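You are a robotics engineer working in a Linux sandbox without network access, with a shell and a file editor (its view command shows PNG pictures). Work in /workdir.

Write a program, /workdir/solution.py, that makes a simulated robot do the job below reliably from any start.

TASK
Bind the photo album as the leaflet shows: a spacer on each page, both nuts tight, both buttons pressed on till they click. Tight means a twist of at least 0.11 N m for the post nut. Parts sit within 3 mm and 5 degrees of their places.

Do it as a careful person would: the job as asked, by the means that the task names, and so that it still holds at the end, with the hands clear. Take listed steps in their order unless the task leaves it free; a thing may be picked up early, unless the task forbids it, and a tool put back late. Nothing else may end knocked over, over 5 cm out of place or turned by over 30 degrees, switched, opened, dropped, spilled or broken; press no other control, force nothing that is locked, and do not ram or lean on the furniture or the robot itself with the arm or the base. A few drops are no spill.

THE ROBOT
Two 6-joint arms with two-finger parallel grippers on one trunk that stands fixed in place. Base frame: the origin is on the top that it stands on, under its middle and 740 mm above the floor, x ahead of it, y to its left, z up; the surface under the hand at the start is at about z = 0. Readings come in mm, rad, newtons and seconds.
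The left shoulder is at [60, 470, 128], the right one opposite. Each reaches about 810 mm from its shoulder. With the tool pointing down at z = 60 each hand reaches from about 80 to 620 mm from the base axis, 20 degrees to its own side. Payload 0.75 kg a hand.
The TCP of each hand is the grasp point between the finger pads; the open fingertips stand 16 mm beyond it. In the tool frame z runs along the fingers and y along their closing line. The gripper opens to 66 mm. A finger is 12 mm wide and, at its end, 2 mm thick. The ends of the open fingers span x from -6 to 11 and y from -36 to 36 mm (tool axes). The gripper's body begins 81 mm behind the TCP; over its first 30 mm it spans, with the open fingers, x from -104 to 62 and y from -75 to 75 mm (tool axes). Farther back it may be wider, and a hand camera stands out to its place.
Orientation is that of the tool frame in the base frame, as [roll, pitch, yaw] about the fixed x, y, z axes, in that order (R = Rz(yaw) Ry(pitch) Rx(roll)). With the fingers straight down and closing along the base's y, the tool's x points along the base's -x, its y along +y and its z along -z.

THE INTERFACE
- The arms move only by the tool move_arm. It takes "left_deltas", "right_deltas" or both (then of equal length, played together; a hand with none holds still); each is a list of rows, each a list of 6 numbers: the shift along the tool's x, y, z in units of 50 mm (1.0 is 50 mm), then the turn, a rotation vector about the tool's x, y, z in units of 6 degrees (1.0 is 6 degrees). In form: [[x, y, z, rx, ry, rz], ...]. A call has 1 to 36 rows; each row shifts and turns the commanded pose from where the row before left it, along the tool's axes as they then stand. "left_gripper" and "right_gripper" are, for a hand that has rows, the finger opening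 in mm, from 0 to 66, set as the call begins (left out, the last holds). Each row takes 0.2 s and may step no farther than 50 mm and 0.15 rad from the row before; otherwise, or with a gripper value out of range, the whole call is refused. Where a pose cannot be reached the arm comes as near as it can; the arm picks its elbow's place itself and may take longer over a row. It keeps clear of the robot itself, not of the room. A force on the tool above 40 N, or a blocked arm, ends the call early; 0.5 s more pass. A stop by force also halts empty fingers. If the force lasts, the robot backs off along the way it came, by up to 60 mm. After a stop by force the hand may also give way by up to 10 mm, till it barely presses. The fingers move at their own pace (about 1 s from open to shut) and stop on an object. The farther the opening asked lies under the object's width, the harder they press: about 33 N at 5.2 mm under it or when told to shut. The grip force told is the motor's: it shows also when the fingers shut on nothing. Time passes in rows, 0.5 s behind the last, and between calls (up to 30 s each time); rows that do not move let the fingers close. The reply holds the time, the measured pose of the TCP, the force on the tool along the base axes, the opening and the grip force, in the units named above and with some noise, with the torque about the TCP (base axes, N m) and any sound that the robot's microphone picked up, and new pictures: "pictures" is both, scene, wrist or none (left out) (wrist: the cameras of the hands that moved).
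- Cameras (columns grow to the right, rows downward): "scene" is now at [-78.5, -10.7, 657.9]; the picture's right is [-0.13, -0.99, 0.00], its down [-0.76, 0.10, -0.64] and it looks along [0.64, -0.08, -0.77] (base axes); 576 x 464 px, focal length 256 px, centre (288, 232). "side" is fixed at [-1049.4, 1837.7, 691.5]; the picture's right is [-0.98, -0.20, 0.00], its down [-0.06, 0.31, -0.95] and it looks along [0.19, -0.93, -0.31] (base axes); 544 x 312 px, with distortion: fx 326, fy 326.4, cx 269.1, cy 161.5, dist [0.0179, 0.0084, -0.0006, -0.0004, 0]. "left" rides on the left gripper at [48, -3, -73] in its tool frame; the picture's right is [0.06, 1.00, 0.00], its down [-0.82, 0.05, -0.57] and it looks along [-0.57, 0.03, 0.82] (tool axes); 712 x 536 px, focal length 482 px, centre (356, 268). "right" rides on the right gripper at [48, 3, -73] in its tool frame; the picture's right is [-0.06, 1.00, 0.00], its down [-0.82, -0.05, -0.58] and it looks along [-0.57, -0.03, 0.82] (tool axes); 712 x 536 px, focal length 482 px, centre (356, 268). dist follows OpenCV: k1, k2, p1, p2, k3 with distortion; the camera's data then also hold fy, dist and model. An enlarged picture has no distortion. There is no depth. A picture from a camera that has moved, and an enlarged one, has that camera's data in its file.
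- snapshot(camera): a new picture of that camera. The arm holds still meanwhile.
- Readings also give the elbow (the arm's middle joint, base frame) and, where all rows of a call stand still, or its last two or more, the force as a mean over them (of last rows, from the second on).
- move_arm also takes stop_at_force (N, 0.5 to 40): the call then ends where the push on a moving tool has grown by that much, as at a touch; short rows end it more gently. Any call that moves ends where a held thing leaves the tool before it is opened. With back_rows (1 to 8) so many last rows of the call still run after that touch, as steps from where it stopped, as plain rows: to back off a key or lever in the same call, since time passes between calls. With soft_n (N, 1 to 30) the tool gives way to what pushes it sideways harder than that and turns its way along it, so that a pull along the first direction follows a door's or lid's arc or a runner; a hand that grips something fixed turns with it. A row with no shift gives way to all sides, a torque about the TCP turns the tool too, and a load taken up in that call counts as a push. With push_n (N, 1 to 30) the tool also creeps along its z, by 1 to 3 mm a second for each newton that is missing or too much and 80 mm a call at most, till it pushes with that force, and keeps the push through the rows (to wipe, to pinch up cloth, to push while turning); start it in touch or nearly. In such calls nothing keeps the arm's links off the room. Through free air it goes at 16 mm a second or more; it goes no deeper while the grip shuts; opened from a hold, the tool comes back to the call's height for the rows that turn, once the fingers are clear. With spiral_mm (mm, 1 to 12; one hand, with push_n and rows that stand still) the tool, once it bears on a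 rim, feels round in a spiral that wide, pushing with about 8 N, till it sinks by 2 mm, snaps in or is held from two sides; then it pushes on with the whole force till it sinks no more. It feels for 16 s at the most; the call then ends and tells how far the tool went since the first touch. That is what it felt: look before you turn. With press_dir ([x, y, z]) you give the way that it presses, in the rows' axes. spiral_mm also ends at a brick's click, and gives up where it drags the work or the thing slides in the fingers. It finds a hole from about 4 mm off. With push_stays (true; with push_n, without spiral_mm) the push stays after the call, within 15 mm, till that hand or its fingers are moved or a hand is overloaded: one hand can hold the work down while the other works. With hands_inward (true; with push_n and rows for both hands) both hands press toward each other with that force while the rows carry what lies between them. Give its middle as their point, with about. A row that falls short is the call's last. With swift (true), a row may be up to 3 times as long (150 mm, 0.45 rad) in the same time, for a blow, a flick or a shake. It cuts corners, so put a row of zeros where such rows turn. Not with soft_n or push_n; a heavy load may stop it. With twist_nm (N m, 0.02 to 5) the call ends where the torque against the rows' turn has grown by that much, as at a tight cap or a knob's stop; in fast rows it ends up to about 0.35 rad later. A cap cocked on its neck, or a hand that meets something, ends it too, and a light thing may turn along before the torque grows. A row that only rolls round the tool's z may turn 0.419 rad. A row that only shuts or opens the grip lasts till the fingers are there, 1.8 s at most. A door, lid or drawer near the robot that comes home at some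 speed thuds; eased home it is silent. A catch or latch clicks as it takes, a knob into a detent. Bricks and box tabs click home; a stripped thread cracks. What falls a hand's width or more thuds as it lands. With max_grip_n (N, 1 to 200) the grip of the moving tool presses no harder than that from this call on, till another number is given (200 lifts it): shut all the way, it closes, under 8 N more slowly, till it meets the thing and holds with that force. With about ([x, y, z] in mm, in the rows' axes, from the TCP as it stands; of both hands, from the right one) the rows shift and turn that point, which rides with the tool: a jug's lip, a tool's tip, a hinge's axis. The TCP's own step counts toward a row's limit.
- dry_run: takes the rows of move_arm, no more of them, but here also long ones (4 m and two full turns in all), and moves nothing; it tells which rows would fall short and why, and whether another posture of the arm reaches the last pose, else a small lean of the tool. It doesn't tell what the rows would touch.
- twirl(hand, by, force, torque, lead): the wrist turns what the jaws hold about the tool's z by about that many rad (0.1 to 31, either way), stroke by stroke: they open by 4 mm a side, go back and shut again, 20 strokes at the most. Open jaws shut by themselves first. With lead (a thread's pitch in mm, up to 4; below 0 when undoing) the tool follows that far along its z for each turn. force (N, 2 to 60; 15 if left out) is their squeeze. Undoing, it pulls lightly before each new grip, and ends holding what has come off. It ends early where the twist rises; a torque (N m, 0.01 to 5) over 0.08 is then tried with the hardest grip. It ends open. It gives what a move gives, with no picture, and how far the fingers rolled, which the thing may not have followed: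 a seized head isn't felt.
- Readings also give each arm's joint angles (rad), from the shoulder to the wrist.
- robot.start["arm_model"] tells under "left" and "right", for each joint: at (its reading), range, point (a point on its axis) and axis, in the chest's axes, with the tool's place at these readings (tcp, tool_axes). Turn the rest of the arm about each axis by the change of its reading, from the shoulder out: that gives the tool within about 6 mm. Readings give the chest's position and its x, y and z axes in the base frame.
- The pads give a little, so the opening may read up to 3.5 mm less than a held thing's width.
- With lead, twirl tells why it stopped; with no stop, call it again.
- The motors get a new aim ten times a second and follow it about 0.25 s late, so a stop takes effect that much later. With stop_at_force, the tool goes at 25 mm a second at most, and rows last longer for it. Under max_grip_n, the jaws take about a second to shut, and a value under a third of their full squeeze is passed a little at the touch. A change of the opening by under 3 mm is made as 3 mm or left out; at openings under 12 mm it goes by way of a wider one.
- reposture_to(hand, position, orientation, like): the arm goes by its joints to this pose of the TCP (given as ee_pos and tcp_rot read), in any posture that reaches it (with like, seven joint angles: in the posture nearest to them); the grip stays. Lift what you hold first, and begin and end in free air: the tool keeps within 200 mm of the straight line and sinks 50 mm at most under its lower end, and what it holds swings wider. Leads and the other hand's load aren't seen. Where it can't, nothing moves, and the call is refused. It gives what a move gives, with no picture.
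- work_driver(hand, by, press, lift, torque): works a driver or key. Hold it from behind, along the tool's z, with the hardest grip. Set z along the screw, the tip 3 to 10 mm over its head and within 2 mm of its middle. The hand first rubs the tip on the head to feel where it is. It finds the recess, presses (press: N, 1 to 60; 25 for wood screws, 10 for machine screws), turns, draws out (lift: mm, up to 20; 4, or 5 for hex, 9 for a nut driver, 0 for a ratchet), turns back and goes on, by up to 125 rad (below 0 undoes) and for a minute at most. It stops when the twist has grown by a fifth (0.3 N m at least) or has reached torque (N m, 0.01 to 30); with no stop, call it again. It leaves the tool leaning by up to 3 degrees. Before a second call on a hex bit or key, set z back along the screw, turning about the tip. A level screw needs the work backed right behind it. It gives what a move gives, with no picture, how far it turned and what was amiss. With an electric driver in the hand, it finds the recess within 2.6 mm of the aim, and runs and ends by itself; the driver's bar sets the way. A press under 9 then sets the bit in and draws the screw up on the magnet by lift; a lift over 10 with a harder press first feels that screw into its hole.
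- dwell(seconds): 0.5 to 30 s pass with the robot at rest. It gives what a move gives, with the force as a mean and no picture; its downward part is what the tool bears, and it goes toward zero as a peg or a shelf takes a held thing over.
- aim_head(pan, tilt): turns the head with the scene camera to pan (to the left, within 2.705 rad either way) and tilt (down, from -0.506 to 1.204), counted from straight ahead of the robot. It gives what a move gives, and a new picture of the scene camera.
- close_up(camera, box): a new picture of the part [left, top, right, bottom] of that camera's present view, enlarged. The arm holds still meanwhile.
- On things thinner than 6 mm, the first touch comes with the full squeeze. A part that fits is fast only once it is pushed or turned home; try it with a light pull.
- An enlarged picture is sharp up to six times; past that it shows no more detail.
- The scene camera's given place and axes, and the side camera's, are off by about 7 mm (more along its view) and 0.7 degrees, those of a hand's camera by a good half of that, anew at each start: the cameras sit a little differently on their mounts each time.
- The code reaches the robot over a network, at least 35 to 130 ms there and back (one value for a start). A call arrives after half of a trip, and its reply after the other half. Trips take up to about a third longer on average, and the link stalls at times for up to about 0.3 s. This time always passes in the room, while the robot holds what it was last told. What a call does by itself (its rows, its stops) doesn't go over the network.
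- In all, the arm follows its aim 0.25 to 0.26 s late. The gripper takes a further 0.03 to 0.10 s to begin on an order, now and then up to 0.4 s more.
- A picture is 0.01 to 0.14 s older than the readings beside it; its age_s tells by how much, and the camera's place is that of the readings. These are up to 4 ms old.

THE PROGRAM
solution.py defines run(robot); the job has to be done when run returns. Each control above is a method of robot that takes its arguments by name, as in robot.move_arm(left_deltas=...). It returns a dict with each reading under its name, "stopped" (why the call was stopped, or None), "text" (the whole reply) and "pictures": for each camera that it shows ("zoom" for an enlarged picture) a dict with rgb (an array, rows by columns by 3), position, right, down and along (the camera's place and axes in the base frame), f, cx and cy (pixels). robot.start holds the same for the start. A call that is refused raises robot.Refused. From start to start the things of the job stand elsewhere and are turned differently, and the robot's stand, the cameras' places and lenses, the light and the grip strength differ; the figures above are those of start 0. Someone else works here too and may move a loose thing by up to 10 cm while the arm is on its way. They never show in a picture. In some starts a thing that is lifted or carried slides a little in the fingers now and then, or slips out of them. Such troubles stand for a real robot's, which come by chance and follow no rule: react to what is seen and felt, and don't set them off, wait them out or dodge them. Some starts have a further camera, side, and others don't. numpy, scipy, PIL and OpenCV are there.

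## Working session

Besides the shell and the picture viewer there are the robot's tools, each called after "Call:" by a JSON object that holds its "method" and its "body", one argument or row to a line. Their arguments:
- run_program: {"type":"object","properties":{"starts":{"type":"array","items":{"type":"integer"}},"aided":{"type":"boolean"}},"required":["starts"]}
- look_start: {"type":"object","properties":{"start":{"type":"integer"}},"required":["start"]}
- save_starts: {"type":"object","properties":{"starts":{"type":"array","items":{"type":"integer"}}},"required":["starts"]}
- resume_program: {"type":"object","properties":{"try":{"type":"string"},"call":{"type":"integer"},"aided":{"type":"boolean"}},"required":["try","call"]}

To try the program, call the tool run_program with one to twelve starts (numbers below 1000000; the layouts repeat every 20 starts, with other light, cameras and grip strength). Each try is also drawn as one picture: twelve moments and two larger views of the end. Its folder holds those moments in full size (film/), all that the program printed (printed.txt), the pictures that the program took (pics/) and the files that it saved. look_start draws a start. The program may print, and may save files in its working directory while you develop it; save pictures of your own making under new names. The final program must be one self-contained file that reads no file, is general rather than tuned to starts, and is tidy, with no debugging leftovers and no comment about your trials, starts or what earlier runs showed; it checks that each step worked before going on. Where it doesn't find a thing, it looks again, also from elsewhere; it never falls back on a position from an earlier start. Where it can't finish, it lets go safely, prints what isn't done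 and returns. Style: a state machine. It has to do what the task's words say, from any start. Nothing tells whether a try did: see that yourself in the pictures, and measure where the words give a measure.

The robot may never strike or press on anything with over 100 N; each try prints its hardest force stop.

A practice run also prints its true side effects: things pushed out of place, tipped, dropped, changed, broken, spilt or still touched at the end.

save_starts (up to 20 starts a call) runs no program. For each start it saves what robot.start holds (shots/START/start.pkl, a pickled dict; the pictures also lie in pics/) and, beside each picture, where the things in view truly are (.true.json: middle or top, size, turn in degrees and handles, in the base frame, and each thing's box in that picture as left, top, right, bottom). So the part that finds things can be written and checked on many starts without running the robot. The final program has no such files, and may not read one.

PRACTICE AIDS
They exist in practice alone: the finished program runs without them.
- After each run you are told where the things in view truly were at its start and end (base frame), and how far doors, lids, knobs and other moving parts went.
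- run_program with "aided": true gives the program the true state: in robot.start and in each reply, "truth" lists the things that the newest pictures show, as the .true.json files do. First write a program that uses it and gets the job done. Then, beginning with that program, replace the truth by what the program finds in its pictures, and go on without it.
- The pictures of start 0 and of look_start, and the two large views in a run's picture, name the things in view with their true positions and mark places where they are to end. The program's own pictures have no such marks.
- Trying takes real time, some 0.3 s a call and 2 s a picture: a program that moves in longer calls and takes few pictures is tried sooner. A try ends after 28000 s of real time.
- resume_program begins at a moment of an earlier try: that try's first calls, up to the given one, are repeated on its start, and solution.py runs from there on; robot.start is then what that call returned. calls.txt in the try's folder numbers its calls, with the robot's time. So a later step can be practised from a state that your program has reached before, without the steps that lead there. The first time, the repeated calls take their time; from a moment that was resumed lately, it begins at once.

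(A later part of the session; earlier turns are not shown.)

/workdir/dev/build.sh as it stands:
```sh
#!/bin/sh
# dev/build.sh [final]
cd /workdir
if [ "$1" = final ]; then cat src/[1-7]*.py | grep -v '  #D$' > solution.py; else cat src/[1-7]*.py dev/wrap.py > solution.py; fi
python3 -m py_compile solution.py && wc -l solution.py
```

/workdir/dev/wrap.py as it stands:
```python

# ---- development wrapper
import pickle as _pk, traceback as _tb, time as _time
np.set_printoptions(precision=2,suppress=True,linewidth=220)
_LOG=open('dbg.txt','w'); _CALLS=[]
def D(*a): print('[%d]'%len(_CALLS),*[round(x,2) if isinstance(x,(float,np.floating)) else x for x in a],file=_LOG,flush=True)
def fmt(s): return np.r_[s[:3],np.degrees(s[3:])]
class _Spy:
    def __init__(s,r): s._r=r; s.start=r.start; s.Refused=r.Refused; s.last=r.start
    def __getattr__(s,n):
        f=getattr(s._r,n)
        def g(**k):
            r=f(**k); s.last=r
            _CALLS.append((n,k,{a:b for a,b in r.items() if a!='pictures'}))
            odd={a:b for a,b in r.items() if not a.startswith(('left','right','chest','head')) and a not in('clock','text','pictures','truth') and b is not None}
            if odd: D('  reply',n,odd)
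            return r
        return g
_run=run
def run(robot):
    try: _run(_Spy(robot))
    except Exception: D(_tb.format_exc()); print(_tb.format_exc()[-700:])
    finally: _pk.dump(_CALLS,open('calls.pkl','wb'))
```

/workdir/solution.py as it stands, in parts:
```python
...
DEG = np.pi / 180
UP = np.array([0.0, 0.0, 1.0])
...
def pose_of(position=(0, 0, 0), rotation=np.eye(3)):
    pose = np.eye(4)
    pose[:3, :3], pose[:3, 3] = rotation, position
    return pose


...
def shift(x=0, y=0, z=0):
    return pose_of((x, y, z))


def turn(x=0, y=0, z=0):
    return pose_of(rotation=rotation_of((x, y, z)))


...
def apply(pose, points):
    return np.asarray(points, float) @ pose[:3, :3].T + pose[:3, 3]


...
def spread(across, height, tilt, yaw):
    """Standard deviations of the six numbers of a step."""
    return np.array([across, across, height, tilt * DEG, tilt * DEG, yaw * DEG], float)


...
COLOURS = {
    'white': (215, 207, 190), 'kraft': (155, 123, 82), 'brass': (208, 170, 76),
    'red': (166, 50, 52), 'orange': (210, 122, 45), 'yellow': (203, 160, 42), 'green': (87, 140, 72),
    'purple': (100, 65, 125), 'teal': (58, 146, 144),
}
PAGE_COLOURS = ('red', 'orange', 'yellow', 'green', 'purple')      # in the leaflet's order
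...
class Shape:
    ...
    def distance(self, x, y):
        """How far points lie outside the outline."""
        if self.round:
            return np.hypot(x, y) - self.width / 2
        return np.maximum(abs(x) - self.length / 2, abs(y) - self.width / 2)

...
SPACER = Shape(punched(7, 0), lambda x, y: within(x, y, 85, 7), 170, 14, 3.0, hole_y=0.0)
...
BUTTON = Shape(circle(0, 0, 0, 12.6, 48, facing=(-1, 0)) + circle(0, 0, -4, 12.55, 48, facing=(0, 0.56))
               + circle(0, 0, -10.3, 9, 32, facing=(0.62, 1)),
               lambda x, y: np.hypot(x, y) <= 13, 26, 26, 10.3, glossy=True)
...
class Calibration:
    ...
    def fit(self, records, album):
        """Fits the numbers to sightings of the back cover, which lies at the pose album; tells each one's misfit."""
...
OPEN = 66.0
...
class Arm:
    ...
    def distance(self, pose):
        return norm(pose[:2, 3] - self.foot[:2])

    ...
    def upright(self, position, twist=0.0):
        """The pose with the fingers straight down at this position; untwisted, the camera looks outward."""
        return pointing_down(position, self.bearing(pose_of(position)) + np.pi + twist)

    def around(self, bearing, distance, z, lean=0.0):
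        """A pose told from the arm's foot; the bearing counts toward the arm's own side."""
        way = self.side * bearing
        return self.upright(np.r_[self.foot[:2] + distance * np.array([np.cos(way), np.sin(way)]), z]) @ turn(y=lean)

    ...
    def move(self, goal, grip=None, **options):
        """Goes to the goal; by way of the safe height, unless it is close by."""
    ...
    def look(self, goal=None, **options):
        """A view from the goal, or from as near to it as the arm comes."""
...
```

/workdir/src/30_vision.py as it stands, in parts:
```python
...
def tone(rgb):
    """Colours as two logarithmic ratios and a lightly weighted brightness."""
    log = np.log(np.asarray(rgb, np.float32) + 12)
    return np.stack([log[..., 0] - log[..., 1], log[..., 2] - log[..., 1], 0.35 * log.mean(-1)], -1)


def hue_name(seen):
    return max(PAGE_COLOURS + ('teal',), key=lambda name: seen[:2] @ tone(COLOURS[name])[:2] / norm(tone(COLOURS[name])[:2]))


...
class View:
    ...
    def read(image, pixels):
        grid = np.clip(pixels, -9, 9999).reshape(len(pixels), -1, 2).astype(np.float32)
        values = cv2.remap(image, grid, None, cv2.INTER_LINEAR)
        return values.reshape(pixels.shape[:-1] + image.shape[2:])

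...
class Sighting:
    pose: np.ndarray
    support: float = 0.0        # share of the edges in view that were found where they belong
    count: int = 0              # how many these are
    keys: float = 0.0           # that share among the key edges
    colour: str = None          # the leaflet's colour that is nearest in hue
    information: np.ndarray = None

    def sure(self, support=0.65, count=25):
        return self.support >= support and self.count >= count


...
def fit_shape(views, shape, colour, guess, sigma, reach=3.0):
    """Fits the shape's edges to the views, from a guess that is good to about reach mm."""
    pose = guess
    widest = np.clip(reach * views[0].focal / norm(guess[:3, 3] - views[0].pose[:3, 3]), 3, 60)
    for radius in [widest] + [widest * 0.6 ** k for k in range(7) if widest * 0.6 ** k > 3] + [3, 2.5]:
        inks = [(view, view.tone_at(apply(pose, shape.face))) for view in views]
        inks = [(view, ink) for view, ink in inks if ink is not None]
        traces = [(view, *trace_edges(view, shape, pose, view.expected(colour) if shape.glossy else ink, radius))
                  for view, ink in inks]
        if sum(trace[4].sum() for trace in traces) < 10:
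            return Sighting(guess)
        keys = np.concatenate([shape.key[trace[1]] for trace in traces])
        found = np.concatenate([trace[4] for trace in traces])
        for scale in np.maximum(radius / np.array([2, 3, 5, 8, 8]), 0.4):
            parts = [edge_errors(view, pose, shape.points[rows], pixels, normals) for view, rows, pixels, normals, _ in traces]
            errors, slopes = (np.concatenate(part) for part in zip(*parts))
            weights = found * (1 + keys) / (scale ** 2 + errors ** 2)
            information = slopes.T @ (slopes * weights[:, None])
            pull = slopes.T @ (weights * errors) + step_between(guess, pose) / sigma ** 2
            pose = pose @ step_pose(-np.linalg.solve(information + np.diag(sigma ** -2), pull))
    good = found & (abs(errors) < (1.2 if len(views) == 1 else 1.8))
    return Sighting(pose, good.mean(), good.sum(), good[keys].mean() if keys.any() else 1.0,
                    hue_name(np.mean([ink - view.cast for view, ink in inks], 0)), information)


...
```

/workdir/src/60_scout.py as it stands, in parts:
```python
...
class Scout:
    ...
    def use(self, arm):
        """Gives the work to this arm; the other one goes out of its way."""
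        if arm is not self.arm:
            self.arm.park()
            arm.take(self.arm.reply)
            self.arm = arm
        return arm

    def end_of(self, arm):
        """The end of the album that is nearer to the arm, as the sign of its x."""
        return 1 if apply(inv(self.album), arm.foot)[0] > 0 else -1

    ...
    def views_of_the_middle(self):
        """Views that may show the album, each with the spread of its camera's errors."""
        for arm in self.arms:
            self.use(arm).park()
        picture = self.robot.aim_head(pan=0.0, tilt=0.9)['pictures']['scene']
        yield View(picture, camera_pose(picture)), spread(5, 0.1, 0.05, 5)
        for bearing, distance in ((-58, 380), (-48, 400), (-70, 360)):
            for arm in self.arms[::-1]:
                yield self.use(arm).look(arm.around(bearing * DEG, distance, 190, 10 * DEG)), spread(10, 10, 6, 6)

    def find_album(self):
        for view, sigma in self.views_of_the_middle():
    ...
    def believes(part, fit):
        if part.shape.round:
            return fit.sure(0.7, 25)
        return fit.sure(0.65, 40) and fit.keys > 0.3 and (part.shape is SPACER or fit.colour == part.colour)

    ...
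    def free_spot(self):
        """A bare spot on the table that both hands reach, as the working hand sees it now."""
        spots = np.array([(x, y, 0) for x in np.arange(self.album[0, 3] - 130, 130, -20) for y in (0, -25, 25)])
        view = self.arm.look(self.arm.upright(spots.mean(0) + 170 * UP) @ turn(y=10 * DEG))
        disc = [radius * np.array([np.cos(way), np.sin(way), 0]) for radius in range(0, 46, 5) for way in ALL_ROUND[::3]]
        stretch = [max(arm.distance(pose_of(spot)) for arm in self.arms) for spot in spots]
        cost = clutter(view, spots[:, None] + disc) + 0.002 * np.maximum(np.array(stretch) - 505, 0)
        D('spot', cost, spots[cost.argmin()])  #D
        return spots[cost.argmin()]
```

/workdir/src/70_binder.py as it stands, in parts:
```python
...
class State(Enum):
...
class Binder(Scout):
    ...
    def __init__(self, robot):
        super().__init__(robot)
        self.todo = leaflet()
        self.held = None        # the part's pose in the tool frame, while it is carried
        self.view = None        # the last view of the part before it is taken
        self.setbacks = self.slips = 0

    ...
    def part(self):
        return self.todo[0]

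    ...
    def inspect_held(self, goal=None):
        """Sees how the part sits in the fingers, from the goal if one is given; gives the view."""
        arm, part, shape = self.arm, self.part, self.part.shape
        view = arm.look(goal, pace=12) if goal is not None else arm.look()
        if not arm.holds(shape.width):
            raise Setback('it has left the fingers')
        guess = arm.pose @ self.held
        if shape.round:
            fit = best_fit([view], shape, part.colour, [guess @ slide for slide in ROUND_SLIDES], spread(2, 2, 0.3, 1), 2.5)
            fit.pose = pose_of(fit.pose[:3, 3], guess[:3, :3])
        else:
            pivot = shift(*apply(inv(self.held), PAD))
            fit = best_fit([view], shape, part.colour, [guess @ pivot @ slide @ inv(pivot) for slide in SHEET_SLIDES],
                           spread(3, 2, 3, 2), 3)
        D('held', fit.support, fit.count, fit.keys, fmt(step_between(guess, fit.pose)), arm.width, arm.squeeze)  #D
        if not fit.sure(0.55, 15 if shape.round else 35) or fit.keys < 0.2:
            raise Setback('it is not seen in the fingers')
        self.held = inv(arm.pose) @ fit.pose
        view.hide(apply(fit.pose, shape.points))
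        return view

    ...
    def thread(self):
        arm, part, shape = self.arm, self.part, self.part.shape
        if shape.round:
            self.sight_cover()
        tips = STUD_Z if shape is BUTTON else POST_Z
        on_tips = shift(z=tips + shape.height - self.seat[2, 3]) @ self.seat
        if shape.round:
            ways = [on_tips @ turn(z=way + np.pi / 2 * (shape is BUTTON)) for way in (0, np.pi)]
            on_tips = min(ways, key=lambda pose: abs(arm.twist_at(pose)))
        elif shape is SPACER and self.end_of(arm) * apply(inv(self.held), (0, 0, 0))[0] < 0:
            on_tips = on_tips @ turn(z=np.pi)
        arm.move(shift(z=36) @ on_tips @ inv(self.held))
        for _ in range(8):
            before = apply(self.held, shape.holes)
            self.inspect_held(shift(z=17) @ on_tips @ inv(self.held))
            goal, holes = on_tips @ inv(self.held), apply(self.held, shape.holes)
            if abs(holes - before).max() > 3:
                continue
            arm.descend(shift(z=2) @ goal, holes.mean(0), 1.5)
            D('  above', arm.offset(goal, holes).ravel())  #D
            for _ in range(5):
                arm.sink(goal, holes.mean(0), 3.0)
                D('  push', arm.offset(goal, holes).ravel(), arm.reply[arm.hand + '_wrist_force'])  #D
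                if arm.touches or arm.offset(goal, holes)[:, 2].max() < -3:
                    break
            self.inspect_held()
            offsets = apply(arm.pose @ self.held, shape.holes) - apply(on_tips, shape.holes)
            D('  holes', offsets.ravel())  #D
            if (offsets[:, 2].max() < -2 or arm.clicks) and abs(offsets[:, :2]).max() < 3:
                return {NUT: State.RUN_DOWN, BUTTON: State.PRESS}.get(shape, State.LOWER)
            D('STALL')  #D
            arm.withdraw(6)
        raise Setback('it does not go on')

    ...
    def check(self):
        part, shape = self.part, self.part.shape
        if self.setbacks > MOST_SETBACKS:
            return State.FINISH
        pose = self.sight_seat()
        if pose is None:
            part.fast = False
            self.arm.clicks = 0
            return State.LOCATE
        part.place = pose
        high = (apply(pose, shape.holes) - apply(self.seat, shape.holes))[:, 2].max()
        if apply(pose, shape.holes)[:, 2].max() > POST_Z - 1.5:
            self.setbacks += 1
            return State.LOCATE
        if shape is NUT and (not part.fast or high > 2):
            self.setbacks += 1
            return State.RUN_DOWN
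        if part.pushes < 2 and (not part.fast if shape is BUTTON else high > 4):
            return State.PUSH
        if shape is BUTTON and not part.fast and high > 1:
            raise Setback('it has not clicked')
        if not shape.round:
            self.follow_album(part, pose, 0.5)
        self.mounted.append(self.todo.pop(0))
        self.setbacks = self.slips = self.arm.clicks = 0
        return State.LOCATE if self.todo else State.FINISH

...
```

```bash
cd /workdir && cat > dev/ed.py <<'E'
def sub(f,*pairs):
    f='/workdir/src/'+f; s=open(f).read()
    for a,b in zip(pairs[::2],pairs[1::2]):
        assert s.count(a)==1,(s.count(a),a)
        s=s.replace(a,b)
    open(f,'w').write(s)
E
python3 - <<'E'
import sys; sys.path.insert(0,'/workdir/dev')
from ed import sub
sub('70_binder.py',
"""        elif shape is SPACER and self.end_of(arm) * apply(inv(self.held), (0, 0, 0))[0] < 0:
            on_tips = on_tips @ turn(z=np.pi)
        arm.move(shift(z=36) @ on_tips @ inv(self.held))
""","""        arm.move(shift(z=36) @ on_tips @ inv(self.held))
        arm.clicks = 0
""",
"if not fit.sure(0.55, 15 if shape.round else 35) or fit.keys < 0.2:","if not (fit.sure(0.55, 15) if shape.round else fit.sure(0.55, 35) and fit.keys > 0.2):",
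"""        if pose is None:
            part.fast = False
            self.arm.clicks = 0
            return State.LOCATE
        part.place = pose
""","""        if pose is None and not part.fast:
            return State.LOCATE
        part.place = pose = self.seat if pose is None else pose
""",
"self.setbacks = self.slips = self.arm.clicks = 0","self.setbacks = self.slips = 0",
"if (offsets[:, 2].max() < -2 or arm.clicks) and","if (offsets[:, 2].max() < -2 or shape is BUTTON and arm.clicks) and",
)
sub('60_scout.py',
"""        for bearing, distance in ((-58, 380), (-48, 400), (-70, 360)):
            for arm in self.arms[::-1]:
                yield self.use(arm).look(arm.around(bearing * DEG, distance, 190, 10 * DEG)), spread(10, 10, 6, 6)
""","""        for arm in self.arms[::-1]:
            for bearing in (-56, -46, -66):
                yield self.use(arm).look(arm.around(bearing * DEG, 450, 170), grip=OPEN), spread(10, 10, 6, 6)
""",
"""        view = self.arm.look(self.arm.upright(spots.mean(0) + 170 * UP) @ turn(y=10 * DEG))
""","""        arm, middle = self.arm, pose_of(spots.mean(0))
        view = arm.look(arm.around(arm.side * arm.bearing(middle), arm.distance(middle) - 50, 230))
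""",
"""        stretch = [max(arm.distance(pose_of(spot)) for arm in self.arms) for spot in spots]""","""        stretch = [max(each.distance(pose_of(spot)) for each in self.arms) for spot in spots]""",
"fit.keys > 0.3 and (part.shape is SPACER or fit.colour == part.colour)","fit.keys > 0.3 and fit.colour == part.colour")
sub('30_vision.py',
"""def hue_name(seen):
    return max(PAGE_COLOURS + ('teal',), key=lambda name: seen[:2] @ tone(COLOURS[name])[:2] / norm(tone(COLOURS[name])[:2]))
""",'''def colour_name(seen):
    """The sheets' colour that a tone is nearest to; the bright ones are told apart by hue alone."""
    hues = {name: tone(COLOURS[name])[:2] for name in PAGE_COLOURS + ('teal',)}
    if norm(seen[:2] - tone(COLOURS['kraft'])[:2]) < 0.27:
        return 'kraft'
    return max(hues, key=lambda name: seen[:2] @ hues[name] / norm(hues[name]))
''',"hue_name(np.mean","colour_name(np.mean","# the leaflet's colour that is nearest in hue","# the sheets' colour that is nearest to its face's")
E
cat > dev/flakes.py <<'E'
import ast,sys,builtins,symtable
src=open(sys.argv[1]).read(); top=symtable.symtable(src,'x','exec')
defined={s.get_name() for s in top.get_symbols() if s.is_assigned() or s.is_imported() or s.is_namespace()}|set(dir(builtins))
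used=set()
def walk(t):
    for s in t.get_symbols():
        if s.is_referenced() and (s.is_global() or t is top):
            used.add(s.get_name())
            if s.get_name() not in defined: print('undefined',s.get_name(),t.get_name())
        if t.get_type()=='function' and s.is_local() and s.is_assigned() and not s.is_referenced() and s.get_name()!='_' and not any(s.get_name() in c.get_identifiers() for c in t.get_children()): print('unused local',s.get_name(),t.get_name())
    for c in t.get_children(): walk(c)
walk(top)
print('unused globals',[n for n in defined-set(dir(builtins))-used])
tree=ast.parse(src); attrs={n.attr for n in ast.walk(tree) if isinstance(n,ast.Attribute) and isinstance(n.ctx,ast.Load)}
defs={n.name for c in ast.walk(tree) if isinstance(c,ast.ClassDef) for n in c.body if isinstance(n,ast.FunctionDef)}|{n.attr for n in ast.walk(tree) if isinstance(n,ast.Attribute) and isinstance(n.ctx,ast.Store)}|{n.target.id for n in ast.walk(tree) if isinstance(n,ast.AnnAssign)}
print('unused attrs',defs-attrs)
print('unknown attrs',{n.attr for n in ast.walk(tree) if isinstance(n,ast.Attribute) and isinstance(n.value,ast.Name) and n.value.id in('self','arm','part','shape','view','fit') and n.attr not in defs})
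print('long lines',[i+1 for i,l in enumerate(src.split('\n')) if len(l)>125])
E
dev/build.sh final && python3 dev/flakes.py solution.py; dev/build.sh
```

```text
1331 solution.py
unused local u propose
unused local v propose
unused local posts strangeness
unused local x strangeness
unused local distance places_around
unused local bearing places_around
unused local hub round_grasp
unused local outward round_grasp
unused local way round_grasp
unused local patch round_grasp
unused local pivot inspect_held
unused local lean set_down
unused local part thread
unused globals ['run']
unused attrs {'finish', 'press', 'run_down', 'check', 'survey', 'tighten', 'thread', 'pick', 'locate', 'set_down', 'calibrate', 'push', 'recover'}
unknown attrs {'PRIOR'}
long lines [357, 889, 915, 952, 1060, 1269]
1378 solution.py
```

Call:
{"method": "run_program", "body": {
  "starts": [0,3,8,11,15,17,101,106],
  "aided": true
}}

```text
start 0: the program ran to its end; ended at 1294 s after 992 calls; force stops 1, the hardest at 54 N; side effects: none; picture: runs/023_start0/film.png
truly, at the start (base frame, mm): album page middle [352.0, -279.0, 19.0], turned -89.0 degrees; spacer strip middle [405.0, 392.0, 18.0], turned 0.0 degrees; album page middle [270.0, 222.0, 19.0], turned -90.0 degrees; spacer strip middle [405.0, 362.0, 18.0], turned 0.0 degrees; album page middle [450.0, 222.0, 19.0], turned -90.0 degrees; spacer strip middle [405.0, 332.0, 18.0], turned 0.0 degrees; album page middle [262.0, -280.0, 19.0], turned -89.0 degrees; spacer strip middle [398.0, -395.0, 18.0], turned 1.0 degrees; album page middle [360.0, 222.0, 19.0], turned -90.0 degrees; spacer strip middle [399.0, -437.0, 18.0], turned 1.0 degrees; front cover middle [442.0, -278.0, 21.0], turned -89.0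 degrees; post nut middle [292.0, 370.0, 14.0], turned -90.0 degrees; post nut middle [163.0, 148.0, 7.0], turned -20.0 degrees; snap button middle [305.0, -477.0, 6.0], turned -11.0 degrees; snap button middle [174.0, -208.0, 6.0], turned -5.0 degrees; back cover middle [375.0, -30.0, 39.0], turned -90.0 degrees
truly, at the end (base frame, mm): album page middle [374.0, -30.0, 24.0], turned -90.0 degrees; spacer strip middle [397.0, -31.0, 30.0], turned -90.0 degrees; album page middle [374.0, -30.0, 29.0], turned -90.0 degrees; spacer strip middle [397.0, -31.0, 40.0], turned -90.0 degrees; album page middle [375.0, -31.0, 34.0], turned -90.0 degrees; spacer strip middle [409.0, 320.0, 14.0], turned 0.0 degrees; album page middle [375.0, -31.0, 39.0], turned -90.0 degrees; album page middle [375.0, -31.0, 44.0], turned -89.0 degrees; front cover middle [442.0, -278.0, 21.0], turned -89.0 degrees; post nut middle [292.0, 371.0, 14.0], turned -90.0 degrees; post nut middle [163.0, 148.0, 7.0], turned -20.0 degrees; snap button middle [305.0, -477.0, 6.0], turned -11.0 degrees; snap button middle [174.0, -208.0, 6.0], turned -5.0 degrees; left page board middle [359.0, 270.0, 8.0], turned -90.0 degrees; right page board middle [353.0, -327.0, 8.0], turned -89.0 degrees; eyelet tin middle [265.0, -575.0, 15.0], turned -84.0 degrees
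the orange page, thread: stopped in row 7 (left hand): the held thing left the tool; the commanded pose is now the measured one
the purple page, pick: stopped in row 6 (left hand): the held thing left the tool; the commanded pose is now the measured one
the purple page, thread: it does not go on
the purple page, thread: a place is out of the reach of the left hand
the purple page, thread: it does not go on
the spacer on the purple page, thread: it does not go on
the spacer on the purple page, thread: it does not go on
the spacer on the purple page, thread: row 1 steps farther than a row can; nothing moved
the spacer on the purple page, thread: row 1 steps farther than a row can; nothing moved
the spacer on the purple page, thread: row 1 steps farther than a row can; nothing moved
the spacer on the purple page, set_down: a place is out of the reach of the left hand
the spacer on the purple page, locate: a place is out of the reach of the left hand
the spacer on the purple page, locate: a place is out of the reach of the left hand
the spacer on the purple page, check: stopped in row 12 (left hand): the force on the tool passed its limit at 54 N (the readings are from after the stop); the commanded pose is now the measured one
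Not done: the spacer on the purple page, the front cover, the left nut, the right nut, the red button, the yellow button.

start 3: the program ran to its end; ended at 1051 s after 836 calls; force stops 0; side effects: none; picture: runs/023_start3/film.png
truly, at the start (base frame, mm): album page middle [342.0, -280.0, 19.0], turned -82.0 degrees; spacer strip middle [405.0, 392.0, 18.0], turned 0.0 degrees; album page middle [270.0, 222.0, 19.0], turned -90.0 degrees; spacer strip middle [405.0, 362.0, 18.0], turned 0.0 degrees; album page middle [450.0, 222.0, 19.0], turned -90.0 degrees; spacer strip middle [405.0, 332.0, 18.0], turned 0.0 degrees; album page middle [253.0, -292.0, 19.0], turned -82.0 degrees; spacer strip middle [402.0, -389.0, 18.0], turned 8.0 degrees; album page middle [360.0, 222.0, 19.0], turned -90.0 degrees; spacer strip middle [408.0, -430.0, 18.0], turned 8.0 degrees; front cover middle [432.0, -268.0, 21.0], turned -82.0 degrees; post nut middle [292.0, 370.0, 14.0], turned -90.0 degrees; post nut middle [78.0, 307.0, 7.0], turned -131.0 degrees; snap button middle [329.0, -479.0, 9.0], turned -34.0 degrees; snap button middle [107.0, -334.0, 6.0], turned -99.0 degrees; back cover middle [375.0, -30.0, 39.0], turned -90.0 degrees
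truly, at the end (base frame, mm): album page middle [373.0, -30.0, 25.0], turned -89.0 degrees; spacer strip middle [395.0, -30.0, 25.0], turned -89.0 degrees; album page middle [373.0, -31.0, 30.0], turned -89.0 degrees; spacer strip middle [395.0, -30.0, 30.0], turned -89.0 degrees; album page middle [374.0, -30.0, 35.0], turned -89.0 degrees; spacer strip middle [396.0, -29.0, 35.0], turned -89.0 degrees; album page middle [375.0, -30.0, 40.0], turned -89.0 degrees; spacer strip middle [397.0, -29.0, 40.0], turned 91.0 degrees; album page middle [375.0, -30.0, 45.0], turned -89.0 degrees; spacer strip middle [397.0, -29.0, 45.0], turned 91.0 degrees; front cover middle [400.0, -271.0, 21.0], turned -83.0 degrees; post nut middle [292.0, 370.0, 14.0], turned -90.0 degrees; post nut middle [78.0, 307.0, 7.0], turned -131.0 degrees; snap button middle [327.0, -480.0, 9.0], turned -24.0 degrees; snap button middle [107.0, -334.0, 6.0], turned -99.0 degrees; right page board middle [336.0, -329.0, 8.0], turned -82.0 degrees
the green page, thread: it does not go on
the front cover, thread: it does not go on
the front cover, pick: the fingers have not taken it
the front cover, thread: it does not go on
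the front cover, pick: the fingers have not taken it
the front cover, pick: the fingers have not taken it
the front cover, pick: the fingers have not taken it
the front cover, pick: the fingers have not taken it
the front cover, pick: the fingers have not taken it
the front cover, pick: the fingers have not taken it
Not done: the front cover, the left nut, the right nut, the red button, the yellow button.

start 8: the program ran to its end; ended at 1117 s after 849 calls; force stops 0; side effects: none; picture: runs/023_start8/film.png
truly, at the start (base frame, mm): album page middle [350.0, -235.0, 19.0], turned -87.0 degrees; spacer strip middle [405.0, 433.0, 18.0], turned 1.0 degrees; album page middle [274.0, 260.0, 19.0], turned -89.0 degrees; spacer strip middle [406.0, 403.0, 18.0], turned 1.0 degrees; album page middle [454.0, 264.0, 19.0], turned -89.0 degrees; spacer strip middle [407.0, 373.0, 18.0], turned 1.0 degrees; album page middle [260.0, -239.0, 19.0], turned -87.0 degrees; spacer strip middle [401.0, -348.0, 18.0], turned 3.0 degrees; album page middle [364.0, 262.0, 19.0], turned -89.0 degrees; spacer strip middle [403.0, -390.0, 18.0], turned 3.0 degrees; front cover middle [440.0, -230.0, 21.0], turned -87.0 degrees; post nut middle [293.0, 409.0, 14.0], turned -89.0 degrees; post nut middle [216.0, 279.0, 9.0], turned 17.0 degrees; snap button middle [290.0, -433.0, 10.0], turned 106.0 degrees; snap button middle [52.0, -165.0, 6.0], turned 67.0 degrees; back cover middle [375.0, 20.0, 39.0], turned -90.0 degrees
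truly, at the end (base frame, mm): album page middle [371.0, 20.0, 27.0], turned -93.0 degrees; spacer strip middle [413.0, 427.0, 14.0], turned 2.0 degrees; album page middle [372.0, 20.0, 31.0], turned -93.0 degrees; spacer strip middle [394.0, 19.0, 37.0], turned -93.0 degrees; album page middle [372.0, 20.0, 36.0], turned -93.0 degrees; spacer strip middle [394.0, 19.0, 32.0], turned -93.0 degrees; album page middle [372.0, 20.0, 41.0], turned -93.0 degrees; spacer strip middle [393.0, 19.0, 27.0], turned 87.0 degrees; album page middle [373.0, 19.0, 46.0], turned -93.0 degrees; spacer strip middle [394.0, 19.0, 42.0], turned 87.0 degrees; front cover middle [440.0, -230.0, 21.0], turned -87.0 degrees; post nut middle [300.0, 468.0, 8.0], turned -85.0 degrees; post nut middle [208.0, 279.0, 10.0], turned 91.0 degrees; snap button middle [290.0, -433.0, 10.0], turned 106.0 degrees; snap button middle [52.0, -165.0, 6.0], turned 67.0 degrees; left page board middle [370.0, 319.0, 8.0], turned -90.0 degrees
the purple page, thread: it does not go on
the spacer on the purple page, thread: it does not go on
the spacer on the purple page, thread: it does not go on
the spacer on the purple page, thread: it does not go on
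Not done: the spacer on the purple page, the front cover, the left nut, the right nut, the red button, the yellow button.

start 11: the program ran to its end; ended at 1198 s after 890 calls; force stops 0; side effects: none; picture: runs/023_start11/film.png
truly, at the start (base frame, mm): album page middle [355.0, -291.0, 19.0], turned -92.0 degrees; spacer strip middle [411.0, 393.0, 18.0], turned -1.0 degrees; album page middle [274.0, 225.0, 19.0], turned -91.0 degrees; spacer strip middle [411.0, 363.0, 18.0], turned -1.0 degrees; album page middle [454.0, 223.0, 19.0], turned -91.0 degrees; spacer strip middle [410.0, 333.0, 18.0], turned -1.0 degrees; album page middle [266.0, -288.0, 19.0], turned -92.0 degrees; spacer strip middle [397.0, -408.0, 18.0], turned -2.0 degrees; album page middle [364.0, 224.0, 19.0], turned -91.0 degrees; spacer strip middle [396.0, -450.0, 18.0], turned -2.0 degrees; front cover middle [445.0, -294.0, 21.0], turned -92.0 degrees; post nut middle [298.0, 373.0, 14.0], turned -91.0 degrees; post nut middle [120.0, 154.0, 7.0], turned 151.0 degrees; snap button middle [331.0, -485.0, 10.0], turned 169.0 degrees; snap button middle [115.0, -267.0, 6.0], turned 78.0 degrees; back cover middle [375.0, -30.0, 39.0], turned -90.0 degrees
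truly, at the end (base frame, mm): album page middle [375.0, -30.0, 24.0], turned -90.0 degrees; spacer strip middle [397.0, -30.0, 25.0], turned -90.0 degrees; album page middle [376.0, -30.0, 29.0], turned -90.0 degrees; spacer strip middle [397.0, -30.0, 30.0], turned -90.0 degrees; album page middle [375.0, -30.0, 34.0], turned -90.0 degrees; spacer strip middle [397.0, -31.0, 35.0], turned -90.0 degrees; album page middle [376.0, -30.0, 39.0], turned -90.0 degrees; spacer strip middle [398.0, -30.0, 40.0], turned 90.0 degrees; album page middle [376.0, -31.0, 44.0], turned -90.0 degrees; spacer strip middle [398.0, -31.0, 45.0], turned 90.0 degrees; front cover middle [376.0, -30.0, 51.0], turned -90.0 degrees; post nut middle [398.0, 30.0, 62.0], turned -173.0 degrees; post nut middle [120.0, 154.0, 7.0], turned 151.0 degrees; snap button middle [115.0, -267.0, 6.0], turned 78.0 degrees; right page board middle [354.0, -339.0, 8.0], turned -92.0 degrees; left page board middle [365.0, 272.0, 8.0], turned -91.0 degrees
the purple page, thread: it does not go on
the purple page, thread: stopped in row 1 (left hand): the held thing left the tool; the commanded pose is now the measured one
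the left nut, run_down: the fingers do not come down beside it
the left nut, run_down: the fingers do not come down beside it
the left nut, run_down: the fingers do not come down beside it
the left nut, run_down: the fingers do not come down beside it
the left nut, run_down: the fingers do not come down beside it
Not done: the left nut, the right nut, the red button, the yellow button.

start 15: the program ran to its end; ended at 1327 s after 871 calls; force stops 0; side effects: none; picture: runs/023_start15/film.png
truly, at the start (base frame, mm): album page middle [334.0, -309.0, 19.0], turned -98.0 degrees; spacer strip middle [413.0, 395.0, 18.0], turned 0.0 degrees; album page middle [278.0, 225.0, 19.0], turned -90.0 degrees; spacer strip middle [413.0, 365.0, 18.0], turned 0.0 degrees; album page middle [458.0, 225.0, 19.0], turned -90.0 degrees; spacer strip middle [413.0, 335.0, 18.0], turned 0.0 degrees; album page middle [245.0, -297.0, 19.0], turned -98.0 degrees; spacer strip middle [363.0, -430.0, 18.0], turned -8.0 degrees; album page middle [368.0, 225.0, 19.0], turned -90.0 degrees; spacer strip middle [358.0, -471.0, 18.0], turned -8.0 degrees; front cover middle [424.0, -321.0, 21.0], turned -98.0 degrees; post nut middle [300.0, 373.0, 14.0], turned -90.0 degrees; post nut middle [117.0, 207.0, 7.0], turned 150.0 degrees; snap button middle [477.0, -354.0, 9.0], turned -106.0 degrees; snap button middle [238.0, -480.0, 13.0], turned 30.0 degrees; back cover middle [375.0, -30.0, 39.0], turned -90.0 degrees
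truly, at the end (base frame, mm): album page middle [377.0, -29.0, 24.0], turned -90.0 degrees; spacer strip middle [399.0, -29.0, 25.0], turned -90.0 degrees; album page middle [376.0, -30.0, 29.0], turned -90.0 degrees; spacer strip middle [398.0, -29.0, 35.0], turned -90.0 degrees; album page middle [376.0, -30.0, 34.0], turned -90.0 degrees; spacer strip middle [398.0, -30.0, 45.0], turned -90.0 degrees; album page middle [377.0, -29.0, 39.0], turned -90.0 degrees; album page middle [377.0, -30.0, 44.0], turned -90.0 degrees; front cover middle [377.0, -29.0, 51.0], turned -90.0 degrees; post nut middle [398.0, 31.0, 57.0], turned 146.0 degrees; post nut middle [398.0, -89.0, 57.0], turned 84.0 degrees; snap button middle [477.0, -354.0, 9.0], turned -106.0 degrees; snap button middle [238.0, -480.0, 13.0], turned 30.0 degrees; left page board middle [368.0, 273.0, 8.0], turned -90.0 degrees; right page board middle [328.0, -356.0, 8.0], turned -98.0 degrees; eyelet tin middle [265.0, -575.0, 15.0], turned -84.0 degrees
the green page, pick: stopped in row 3 (right hand): the held thing left the tool; the commanded pose is now the measured one
the right nut, pick: the fingers have not taken it
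the right nut, tighten: the fingers do not come down beside it
the right nut, run_down: the fingers do not come down beside it
the right nut, run_down: the fingers do not come down beside it
the right nut, run_down: the fingers do not come down beside it
the right nut, run_down: the fingers do not come down beside it
Not done: the right nut, the red button, the yellow button.

start 17: the program ran to its end; ended at 343 s after 132 calls; force stops 0; side effects: none; picture: runs/023_start17/film.png
truly, at the start (base frame, mm): album page middle [355.0, -284.0, 19.0], turned -93.0 degrees; spacer strip middle [405.0, 392.0, 18.0], turned 0.0 degrees; album page middle [270.0, 222.0, 19.0], turned -90.0 degrees; spacer strip middle [405.0, 362.0, 18.0], turned 0.0 degrees; album page middle [450.0, 222.0, 19.0], turned -90.0 degrees; spacer strip middle [405.0, 332.0, 18.0], turned 0.0 degrees; album page middle [266.0, -280.0, 19.0], turned -93.0 degrees; spacer strip middle [395.0, -402.0, 18.0], turned -3.0 degrees; album page middle [360.0, 222.0, 19.0], turned -90.0 degrees; spacer strip middle [393.0, -444.0, 18.0], turned -3.0 degrees; front cover middle [445.0, -289.0, 21.0], turned -93.0 degrees; post nut middle [290.0, 419.0, 8.0], turned -76.0 degrees; post nut middle [112.0, 308.0, 7.0], turned 123.0 degrees; snap button middle [346.0, -481.0, 9.0], turned 75.0 degrees; snap button middle [118.0, -275.0, 6.0], turned -36.0 degrees; back cover middle [375.0, -30.0, 39.0], turned -90.0 degrees
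truly, at the end (base frame, mm): album page middle [377.0, -30.0, 37.0], turned -90.0 degrees; spacer strip middle [405.0, 392.0, 18.0], turned 0.0 degrees; album page middle [270.0, 222.0, 19.0], turned -90.0 degrees; spacer strip middle [405.0, 362.0, 18.0], turned 0.0 degrees; album page middle [450.0, 222.0, 19.0], turned -90.0 degrees; spacer strip middle [405.0, 332.0, 18.0], turned 0.0 degrees; album page middle [266.0, -280.0, 19.0], turned -93.0 degrees; spacer strip middle [395.0, -402.0, 18.0], turned -3.0 degrees; album page middle [360.0, 222.0, 19.0], turned -90.0 degrees; spacer strip middle [393.0, -444.0, 18.0], turned -3.0 degrees; front cover middle [445.0, -289.0, 21.0], turned -93.0 degrees; post nut middle [290.0, 419.0, 8.0], turned -76.0 degrees; post nut middle [112.0, 308.0, 7.0], turned 123.0 degrees; snap button middle [346.0, -481.0, 9.0], turned 75.0 degrees; snap button middle [118.0, -275.0, 6.0], turned -36.0 degrees; right page board middle [353.0, -332.0, 8.0], turned -93.0 degrees
Not done: the red page, the spacer on the red page, the orange page, the spacer on the orange page, the yellow page, the spacer on the yellow page, the green page, the spacer on the green page, the purple page, the spacer on the purple page, the front cover, the left nut, the right nut, the red button, the yellow button.

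start 101: the program ran to its end; ended at 1455 s after 962 calls; force stops 0; side effects: none; picture: runs/023_start101/film.png
truly, at the start (base frame, mm): album page middle [306.0, -205.0, 19.0], turned -87.0 degrees; spacer strip middle [359.0, 467.0, 18.0], turned 0.0 degrees; album page middle [225.0, 297.0, 19.0], turned -90.0 degrees; spacer strip middle [359.0, 437.0, 18.0], turned 0.0 degrees; album page middle [405.0, 298.0, 19.0], turned -90.0 degrees; spacer strip middle [359.0, 407.0, 18.0], turned 0.0 degrees; album page middle [217.0, -210.0, 19.0], turned -87.0 degrees; spacer strip middle [357.0, -319.0, 18.0], turned 3.0 degrees; album page middle [315.0, 297.0, 19.0], turned -90.0 degrees; spacer strip middle [360.0, -361.0, 18.0], turned 3.0 degrees; front cover middle [396.0, -200.0, 21.0], turned -87.0 degrees; post nut middle [246.0, 445.0, 14.0], turned -90.0 degrees; post nut middle [34.0, 226.0, 7.0], turned 50.0 degrees; snap button middle [248.0, -348.0, 13.0], turned -87.0 degrees; snap button middle [60.0, -181.0, 6.0], turned 9.0 degrees; back cover middle [325.0, 20.0, 39.0], turned -90.0 degrees
truly, at the end (base frame, mm): spacer strip middle [159.0, -23.0, 17.0], turned -65.0 degrees; album page middle [138.0, -32.0, 11.0], turned -65.0 degrees; spacer strip middle [158.0, -23.0, 12.0], turned -65.0 degrees; album page middle [138.0, -33.0, 16.0], turned -65.0 degrees; spacer strip middle [158.0, -24.0, 7.0], turned -65.0 degrees; album page middle [139.0, -33.0, 21.0], turned -64.0 degrees; album page middle [139.0, -33.0, 26.0], turned -64.0 degrees; front cover middle [139.0, -32.0, 34.0], turned -65.0 degrees; post nut middle [133.0, 31.0, 40.0], turned -98.0 degrees; post nut middle [419.0, 46.0, 7.0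], turned -24.0 degrees; snap button middle [272.0, -388.0, 13.0], turned -82.0 degrees; snap button middle [60.0, -181.0, 6.0], turned 9.0 degrees; right page board middle [325.0, -289.0, 8.0], turned -82.0 degrees; left page board middle [314.0, 345.0, 8.0], turned -90.0 degrees; eyelet tin middle [215.0, -525.0, 15.0], turned -84.0 degrees; red tape gun middle [99.0, -628.0, 29.0], turned 0.0 degrees
the spacer on the orange page, pick: stopped in row 4 (left hand): the held thing left the tool; the commanded pose is now the measured one
the spacer on the purple page, pick: stopped in row 5 (right hand): the held thing left the tool; the commanded pose is now the measured one
the front cover, thread: it does not go on
the left nut, run_down: the fingers have not taken it
the left nut, thread: it is not seen in the fingers
the left nut, run_down: the fingers do not come down beside it
the left nut, run_down: the fingers do not come down beside it
the left nut, thread: it is not seen in the fingers
the left nut, run_down: the fingers have not taken it
the left nut, locate: a place is out of the reach of the left hand
the left nut, pick: a place is out of the reach of the left hand
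Not done: the left nut, the right nut, the red button, the yellow button.

start 106: the program ran to its end; ended at 805 s after 488 calls; force stops 0; side effects: none; picture: runs/023_start106/film.png
truly, at the start (base frame, mm): album page middle [305.0, -258.0, 19.0], turned -86.0 degrees; spacer strip middle [355.0, 442.0, 18.0], turned 0.0 degrees; album page middle [220.0, 272.0, 19.0], turned -90.0 degrees; spacer strip middle [355.0, 412.0, 18.0], turned 0.0 degrees; album page middle [400.0, 272.0, 19.0], turned -90.0 degrees; spacer strip middle [355.0, 382.0, 18.0], turned 0.0 degrees; album page middle [215.0, -264.0, 19.0], turned -86.0 degrees; spacer strip middle [357.0, -371.0, 18.0], turned 4.0 degrees; album page middle [310.0, 272.0, 19.0], turned -90.0 degrees; spacer strip middle [360.0, -413.0, 18.0], turned 4.0 degrees; front cover middle [395.0, -253.0, 21.0], turned -86.0 degrees; post nut middle [243.0, 443.0, 14.0], turned 73.0 degrees; post nut middle [158.0, 366.0, 7.0], turned 56.0 degrees; snap button middle [248.0, -402.0, 13.0], turned -86.0 degrees; snap button middle [108.0, -173.0, 6.0], turned 85.0 degrees; back cover middle [325.0, 20.0, 39.0], turned -90.0 degrees
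truly, at the end (base frame, mm): album page middle [325.0, 20.0, 24.0], turned -90.0 degrees; spacer strip middle [348.0, 20.0, 35.0], turned -90.0 degrees; album page middle [325.0, 20.0, 29.0], turned -90.0 degrees; spacer strip middle [347.0, 20.0, 30.0], turned -90.0 degrees; album page middle [326.0, 20.0, 34.0], turned -90.0 degrees; spacer strip middle [347.0, 19.0, 25.0], turned -90.0 degrees; album page middle [326.0, 20.0, 39.0], turned -90.0 degrees; spacer strip middle [348.0, 20.0, 40.0], turned 90.0 degrees; album page middle [325.0, 20.0, 44.0], turned -90.0 degrees; spacer strip middle [348.0, 20.0, 45.0], turned 90.0 degrees; front cover middle [326.0, 19.0, 51.0], turned -90.0 degrees; post nut middle [243.0, 443.0, 14.0], turned 73.0 degrees; post nut middle [158.0, 366.0, 7.0], turned 56.0 degrees; snap button middle [248.0, -402.0, 13.0], turned -86.0 degrees; snap button middle [108.0, -173.0, 6.0], turned 85.0 degrees; right page board middle [308.0, -306.0, 8.0], turned -86.0 degrees
the green page, pick: stopped in row 3 (right hand): the held thing left the tool; the commanded pose is now the measured one
the left nut, pick: out of reach
the left nut, pick: out of reach
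the left nut, pick: a place is out of the reach of the left hand
the left nut, pick: a place is out of the reach of the left hand
the left nut, pick: a place is out of the reach of the left hand
the left nut, pick: out of reach
the left nut, pick: a place is out of the reach of the left hand
the left nut, pick: a place is out of the reach of the left hand
the left nut, pick: out of reach
Not done: the left nut, the right nut, the red button, the yellow button.
```

```bash
cd /workdir && for s in 0 3 8 11 15 17 101 106; do echo "--- $s: stalls $(grep -c STALL runs/023_start$s/dbg.txt) threads $(grep -c '== THREAD' runs/023_start$s/dbg.txt)"; done; cut -c1-190 runs/023_start17/dbg.txt | head -80
```

```text
--- 0: stalls 30 threads 18
--- 3: stalls 28 threads 13
--- 8: stalls 31 threads 13
--- 11: stalls 26 threads 14
--- 15: stalls 1 threads 13
--- 17: stalls 0 threads 1
--- 101: stalls 9 threads 17
--- 106: stalls 1 threads 11
[0] == CALIBRATE the red page clock 0.0
[3] album 0.99 89 [359.71 -21.33  21.98] -89.84
[4] right back 0.96 86 [ 9.75 -0.76  4.53 -3.18  2.45  3.51]
[5] right back 0.92 58 [-3.16 -1.15  0.29  0.02  0.16 -0.02]
[6] right back 0.94 82 [ 0.94  0.01 -0.28  0.04 -0.18 -0.11]
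[7] right back 0.96 86 [ 0.38 -0.2   0.04 -0.48 -0.12 -0.03]
[8] right back 0.96 86 [ 0.82  0.24 -0.35 -0.14 -0.15 -0.05]
[9] right back 0.99 89 [-0.14  0.05  0.12 -0.07 -0.01 -0.08]
[10] right back 0.98 64 [-0.13  0.04  0.09 -0.1  -0.03  0.01]
[11] right back 0.99 89 [-0.18  0.25  0.08 -0.03  0.04  0.03]
[12] right back 0.98 88 [ 0.12 -0.13  0.31 -0.03 -0.07 -0.03]
[12] calib [2.92 0.74 1.37 2.06 1.81 1.23 0.68 2.35 2.81] [ 1.18  0.15 -0.84 -3.61  0.79  5.06] [-15.27  11.66  -1.67] [-0.03  0.04  0.07]
[14] left back 0.96 86 [11.98 21.94  0.66  1.68 -0.06  1.47]
[15] left back 0.92 58 [ 0.78 -0.37  0.11  0.05  0.1   0.06]
[16] left back 0.96 86 [-0.49 -0.11  0.31 -0.22  0.06  0.24]
[17] left back 0.96 86 [ 0.62  0.02 -0.22  0.03 -0.01 -0.12]
[18] left back 0.99 89 [-0.24  0.06 -0.18 -0.08  0.08  0.07]
[19] left back 0.96 81 [-0.09 -0.22  0.01  0.01 -0.02 -0.04]
[20] left back 0.99 70 [ 0.13 -0.16 -0.05 -0.05  0.12 -0.05]
[21] left back 0.96 79 [-0.46 -0.16 -0.02 -0.01  0.04  0.02]
[22] left back 0.97 87 [ 0.04 -0.02  0.17  0.02  0.   -0.01]
[22] calib [1.84 1.28 2.89 1.88 0.98 0.87 1.84 4.27 1.04] [-0.59  0.21 -0.58  0.99  1.68 -2.11] [-14.86   7.52  -1.49] [-0.    0.01  0.04]
[22] posts 0.06 0.62
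[22] == SURVEY the red page clock 79.9
[45] == LOCATE the red page clock 136.4
[47] examine the red page [ 341.  -275.    18.5] -> 0.97 193 0.96 red [ 340.9  -275.59   19.21] 0.02 -92.7
[47] == PICK the red page clock 146.1
[53] down [ 0.63  0.29 -0.65] False
[54] shut 57.4 15.8 [ 1.    0.12 -1.13]
[56] == THREAD the red page clock 156.3
[58] held 0.96 162 0.85 [-0.32  0.79  0.57  0.05  0.54  0.52] 57.4 16.4
[62]   above [-0.53  0.28  2.53 -0.26  0.29  0.74]
[63]   push [ 0.93 -0.61 -0.36  1.02 -0.6  -2.01] [1.4, 1.1, 1.7]
[64]   push [ 0.99 -0.81 -2.56  1.01 -0.8  -4.22] [0.5, 0.4, 2.4]
[65]   push [ 0.02  0.76 -5.55 -0.34  0.78 -7.8 ] [-0.7, 0.5, 1.8]
[66] held 0.95 158 0.72 [-0.    0.   -0.04 -0.07 -0.04 -0.  ] 57.4 15.4
[66]   holes [-0.12  0.66 -6.05 -0.48  0.68 -8.3 ]
[66] == LOWER the red page clock 167.4
[67] lowered [ 0.37  0.99 21.46] True
[70] == CHECK the red page clock 171.6
[71] seat 0.5 104 0.67 red [ 0.36  0.19 19.43  8.82 -0.46  0.  ]
[72] seat 0.52 107 0.77 red [ 0.98 -0.46 21.11  7.75 -0.98 -0.07]
[72] == LOCATE the red page clock 175.3
[76] examine the red page [367.21 -13.83  18.5 ] -> 0.44 91 0.18 red [363.7 -14.3  23.7] 7.15 -89.77
[76] examine the red page [415.21  -6.33  18.5 ] -> 0.0 0 0.0 None [415.21  -6.33  18.5 ] 0.0 80.0
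[76] examine the red page [424.21   2.67   4.  ] -> 0.0 0 0.0 None [424.21   2.67   4.  ] 0.0 80.0
[78] examine the red page [374.71  -9.33   4.  ] -> 0.36 74 0.27 red [362.2  -21.22   9.57] 0.93 -89.75
[80] examine the red page [358.21 -22.83  53.  ] -> 0.48 99 0.78 red [359.39 -21.79  45.69] 6.48 -89.99
[80] examine the red page [398.71 -24.33  53.  ] -> 0.0 0 0.0 None [398.71 -24.33  53.  ] 0.0 90.0
[103] examine the red page [423.5 -44.   18.5] -> 0.0 0 0.0 None [423.5 -44.   18.5] 0.0 90.0
[105] examine the red page [380.  -44.   18.5] -> 0.26 53 0.19 red [364.13 -34.47  -2.47] 2.61 -89.37
[105] examine the red page [422.   49.   18.5] -> 0.0 0 0.0 None [422.   49.   18.5] 0.0 90.0
[130] examine the red page [380.   -6.5  18.5] -> 0.26 51 0.07 red [364.84 -12.46  -3.09] 5.56 -89.55
[130] examine the red page [423.5   8.5  18.5] -> 0.0 0 0.0 None [423.5   8.5  18.5] 0.0 90.0
[131] examine the red page [417.5 -86.   18.5] -> 0.1 19 0.0 kraft [408.18 -80.07  18.66] 1.66 89.72
[131] == FINISH the red page clock 339.3
```

```bash
cd /workdir && grep -n "== THREAD\|STALL\|seat\|lowered\|SETBACK" runs/023_start11/dbg.txt | cut -c1-150 | head -90
```

```text
30:[56] == THREAD the red page clock 157.4
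37:[66] lowered [ 0.81  1.18 20.69] True
39:[70] seat 0.94 196 0.85 red [ 0.59  0.52  0.16 -0.44  0.1   0.23]
45:[82] == THREAD the spacer on the red page clock 194.2
55:[93] STALL
65:[110] lowered [-0.3  -0.21  0.02] False
67:[114] seat 0.97 95 0.96 kraft [ 0.03 -0.54  0.34  0.49  0.12  0.18]
73:[125] == THREAD the orange page clock 248.5
82:[138] lowered [ 1.12 -0.86 16.45] True
84:[142] seat 0.93 192 1.0 orange [-0.12  0.16 -0.08 -0.18 -0.01  0.17]
90:[153] == THREAD the spacer on the orange page clock 287.8
99:[164] lowered [ 0.61 -1.3  12.88] True
101:[168] seat 0.98 96 0.96 kraft [-0.45  0.5  -0.06  0.54  0.07  0.07]
107:[179] == THREAD the yellow page clock 325.6
115:[188] STALL
122:[197] STALL
132:[213] lowered [ 0.43 -0.76  1.95] False
134:[216] seat 0.94 196 0.96 yellow [ 1.02  0.04 -0.22 -0.38  0.02 -0.13]
140:[227] == THREAD the spacer on the yellow page clock 385.4
148:[237] STALL
157:[249] STALL
163:[260] STALL
172:[276] lowered [ 1.15 -0.49  6.41] True
174:[280] seat 0.97 96 0.96 kraft [-0.24 -0.48  0.02  0.32  0.01 -0.28]
180:[292] == THREAD the green page clock 464.4
188:[304] lowered [ 0.63 -0.25  0.05] False
190:[307] seat 0.97 202 0.96 green [-0.1   0.48  0.37 -0.08  0.1  -0.13]
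196:[317] == THREAD the spacer on the green page clock 499.9
204:[330] lowered [ 0.02  0.42 -1.8 ] False
206:[333] seat 1.0 98 1.0 kraft [-0.27 -0.64  0.25  0.65 -0.04 -0.3 ]
212:[345] == THREAD the purple page clock 541.8
222:[357] STALL
228:[368] STALL
234:[379] STALL
240:[389] STALL
250:[403] STALL
258:[414] STALL
265:[425] STALL
266:[428] SETBACK it does not go on
275:[452] == THREAD the purple page clock 657.9
281:[462] STALL
288:[472] STALL
296:[482] STALL
302:[495] STALL
307:[505] SETBACK stopped in row 1 (left hand): the held thing left the tool; the commanded pose is now the measured one
310:[508] seat 0.94 163 1.0 purple [ 1.26  0.8  13.83 19.2   1.09 -0.04]
321:[529] == THREAD the purple page clock 762.3
327:[537] STALL
333:[549] STALL
339:[561] STALL
345:[573] STALL
351:[584] STALL
358:[596] STALL
364:[608] STALL
372:[624] lowered [2.99 1.23 2.76] True
374:[628] seat 0.95 198 0.96 purple [-1.02 -0.91 -0.06 -0.13  0.04  0.01]
380:[640] == THREAD the spacer on the purple page clock 883.2
391:[654] lowered [ 1.08  0.88 -0.72] False
393:[658] seat 1.0 98 1.0 kraft [ 1.76  0.85  0.03 -0.3  -0.15  0.07]
399:[669] == THREAD the front cover clock 924.6
410:[683] lowered [0.24 0.86 0.49] False
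412:[686] seat 0.98 147 0.89 teal [-0.56 -0.16 -0.41 -0.42 -0.05 -0.36]
420:[703] == THREAD the left nut clock 973.4
428:[714] STALL
435:[724] STALL
448:[763] SETBACK the fingers do not come down beside it
451:[765] seat 0.84 54 1.0 yellow [ 0.08  0.59  4.09 -0.14 -0.09 -0.  ]
457:[794] SETBACK the fingers do not come down beside it
460:[796] seat 0.91 58 1.0 yellow [ 0.65  0.37  3.67 -0.17 -0.4   0.  ]
466:[826] SETBACK the fingers do not come down beside it
469:[828] seat 0.84 54 1.0 yellow [ 0.2   0.44  4.22 -0.03  0.06 -0.  ]
475:[857] SETBACK the fingers do not come down beside it
478:[859] seat 0.88 56 1.0 yellow [ 0.4   0.55  3.78 -0.2  -0.39 -0.  ]
484:[888] SETBACK the fingers do not come down beside it
```

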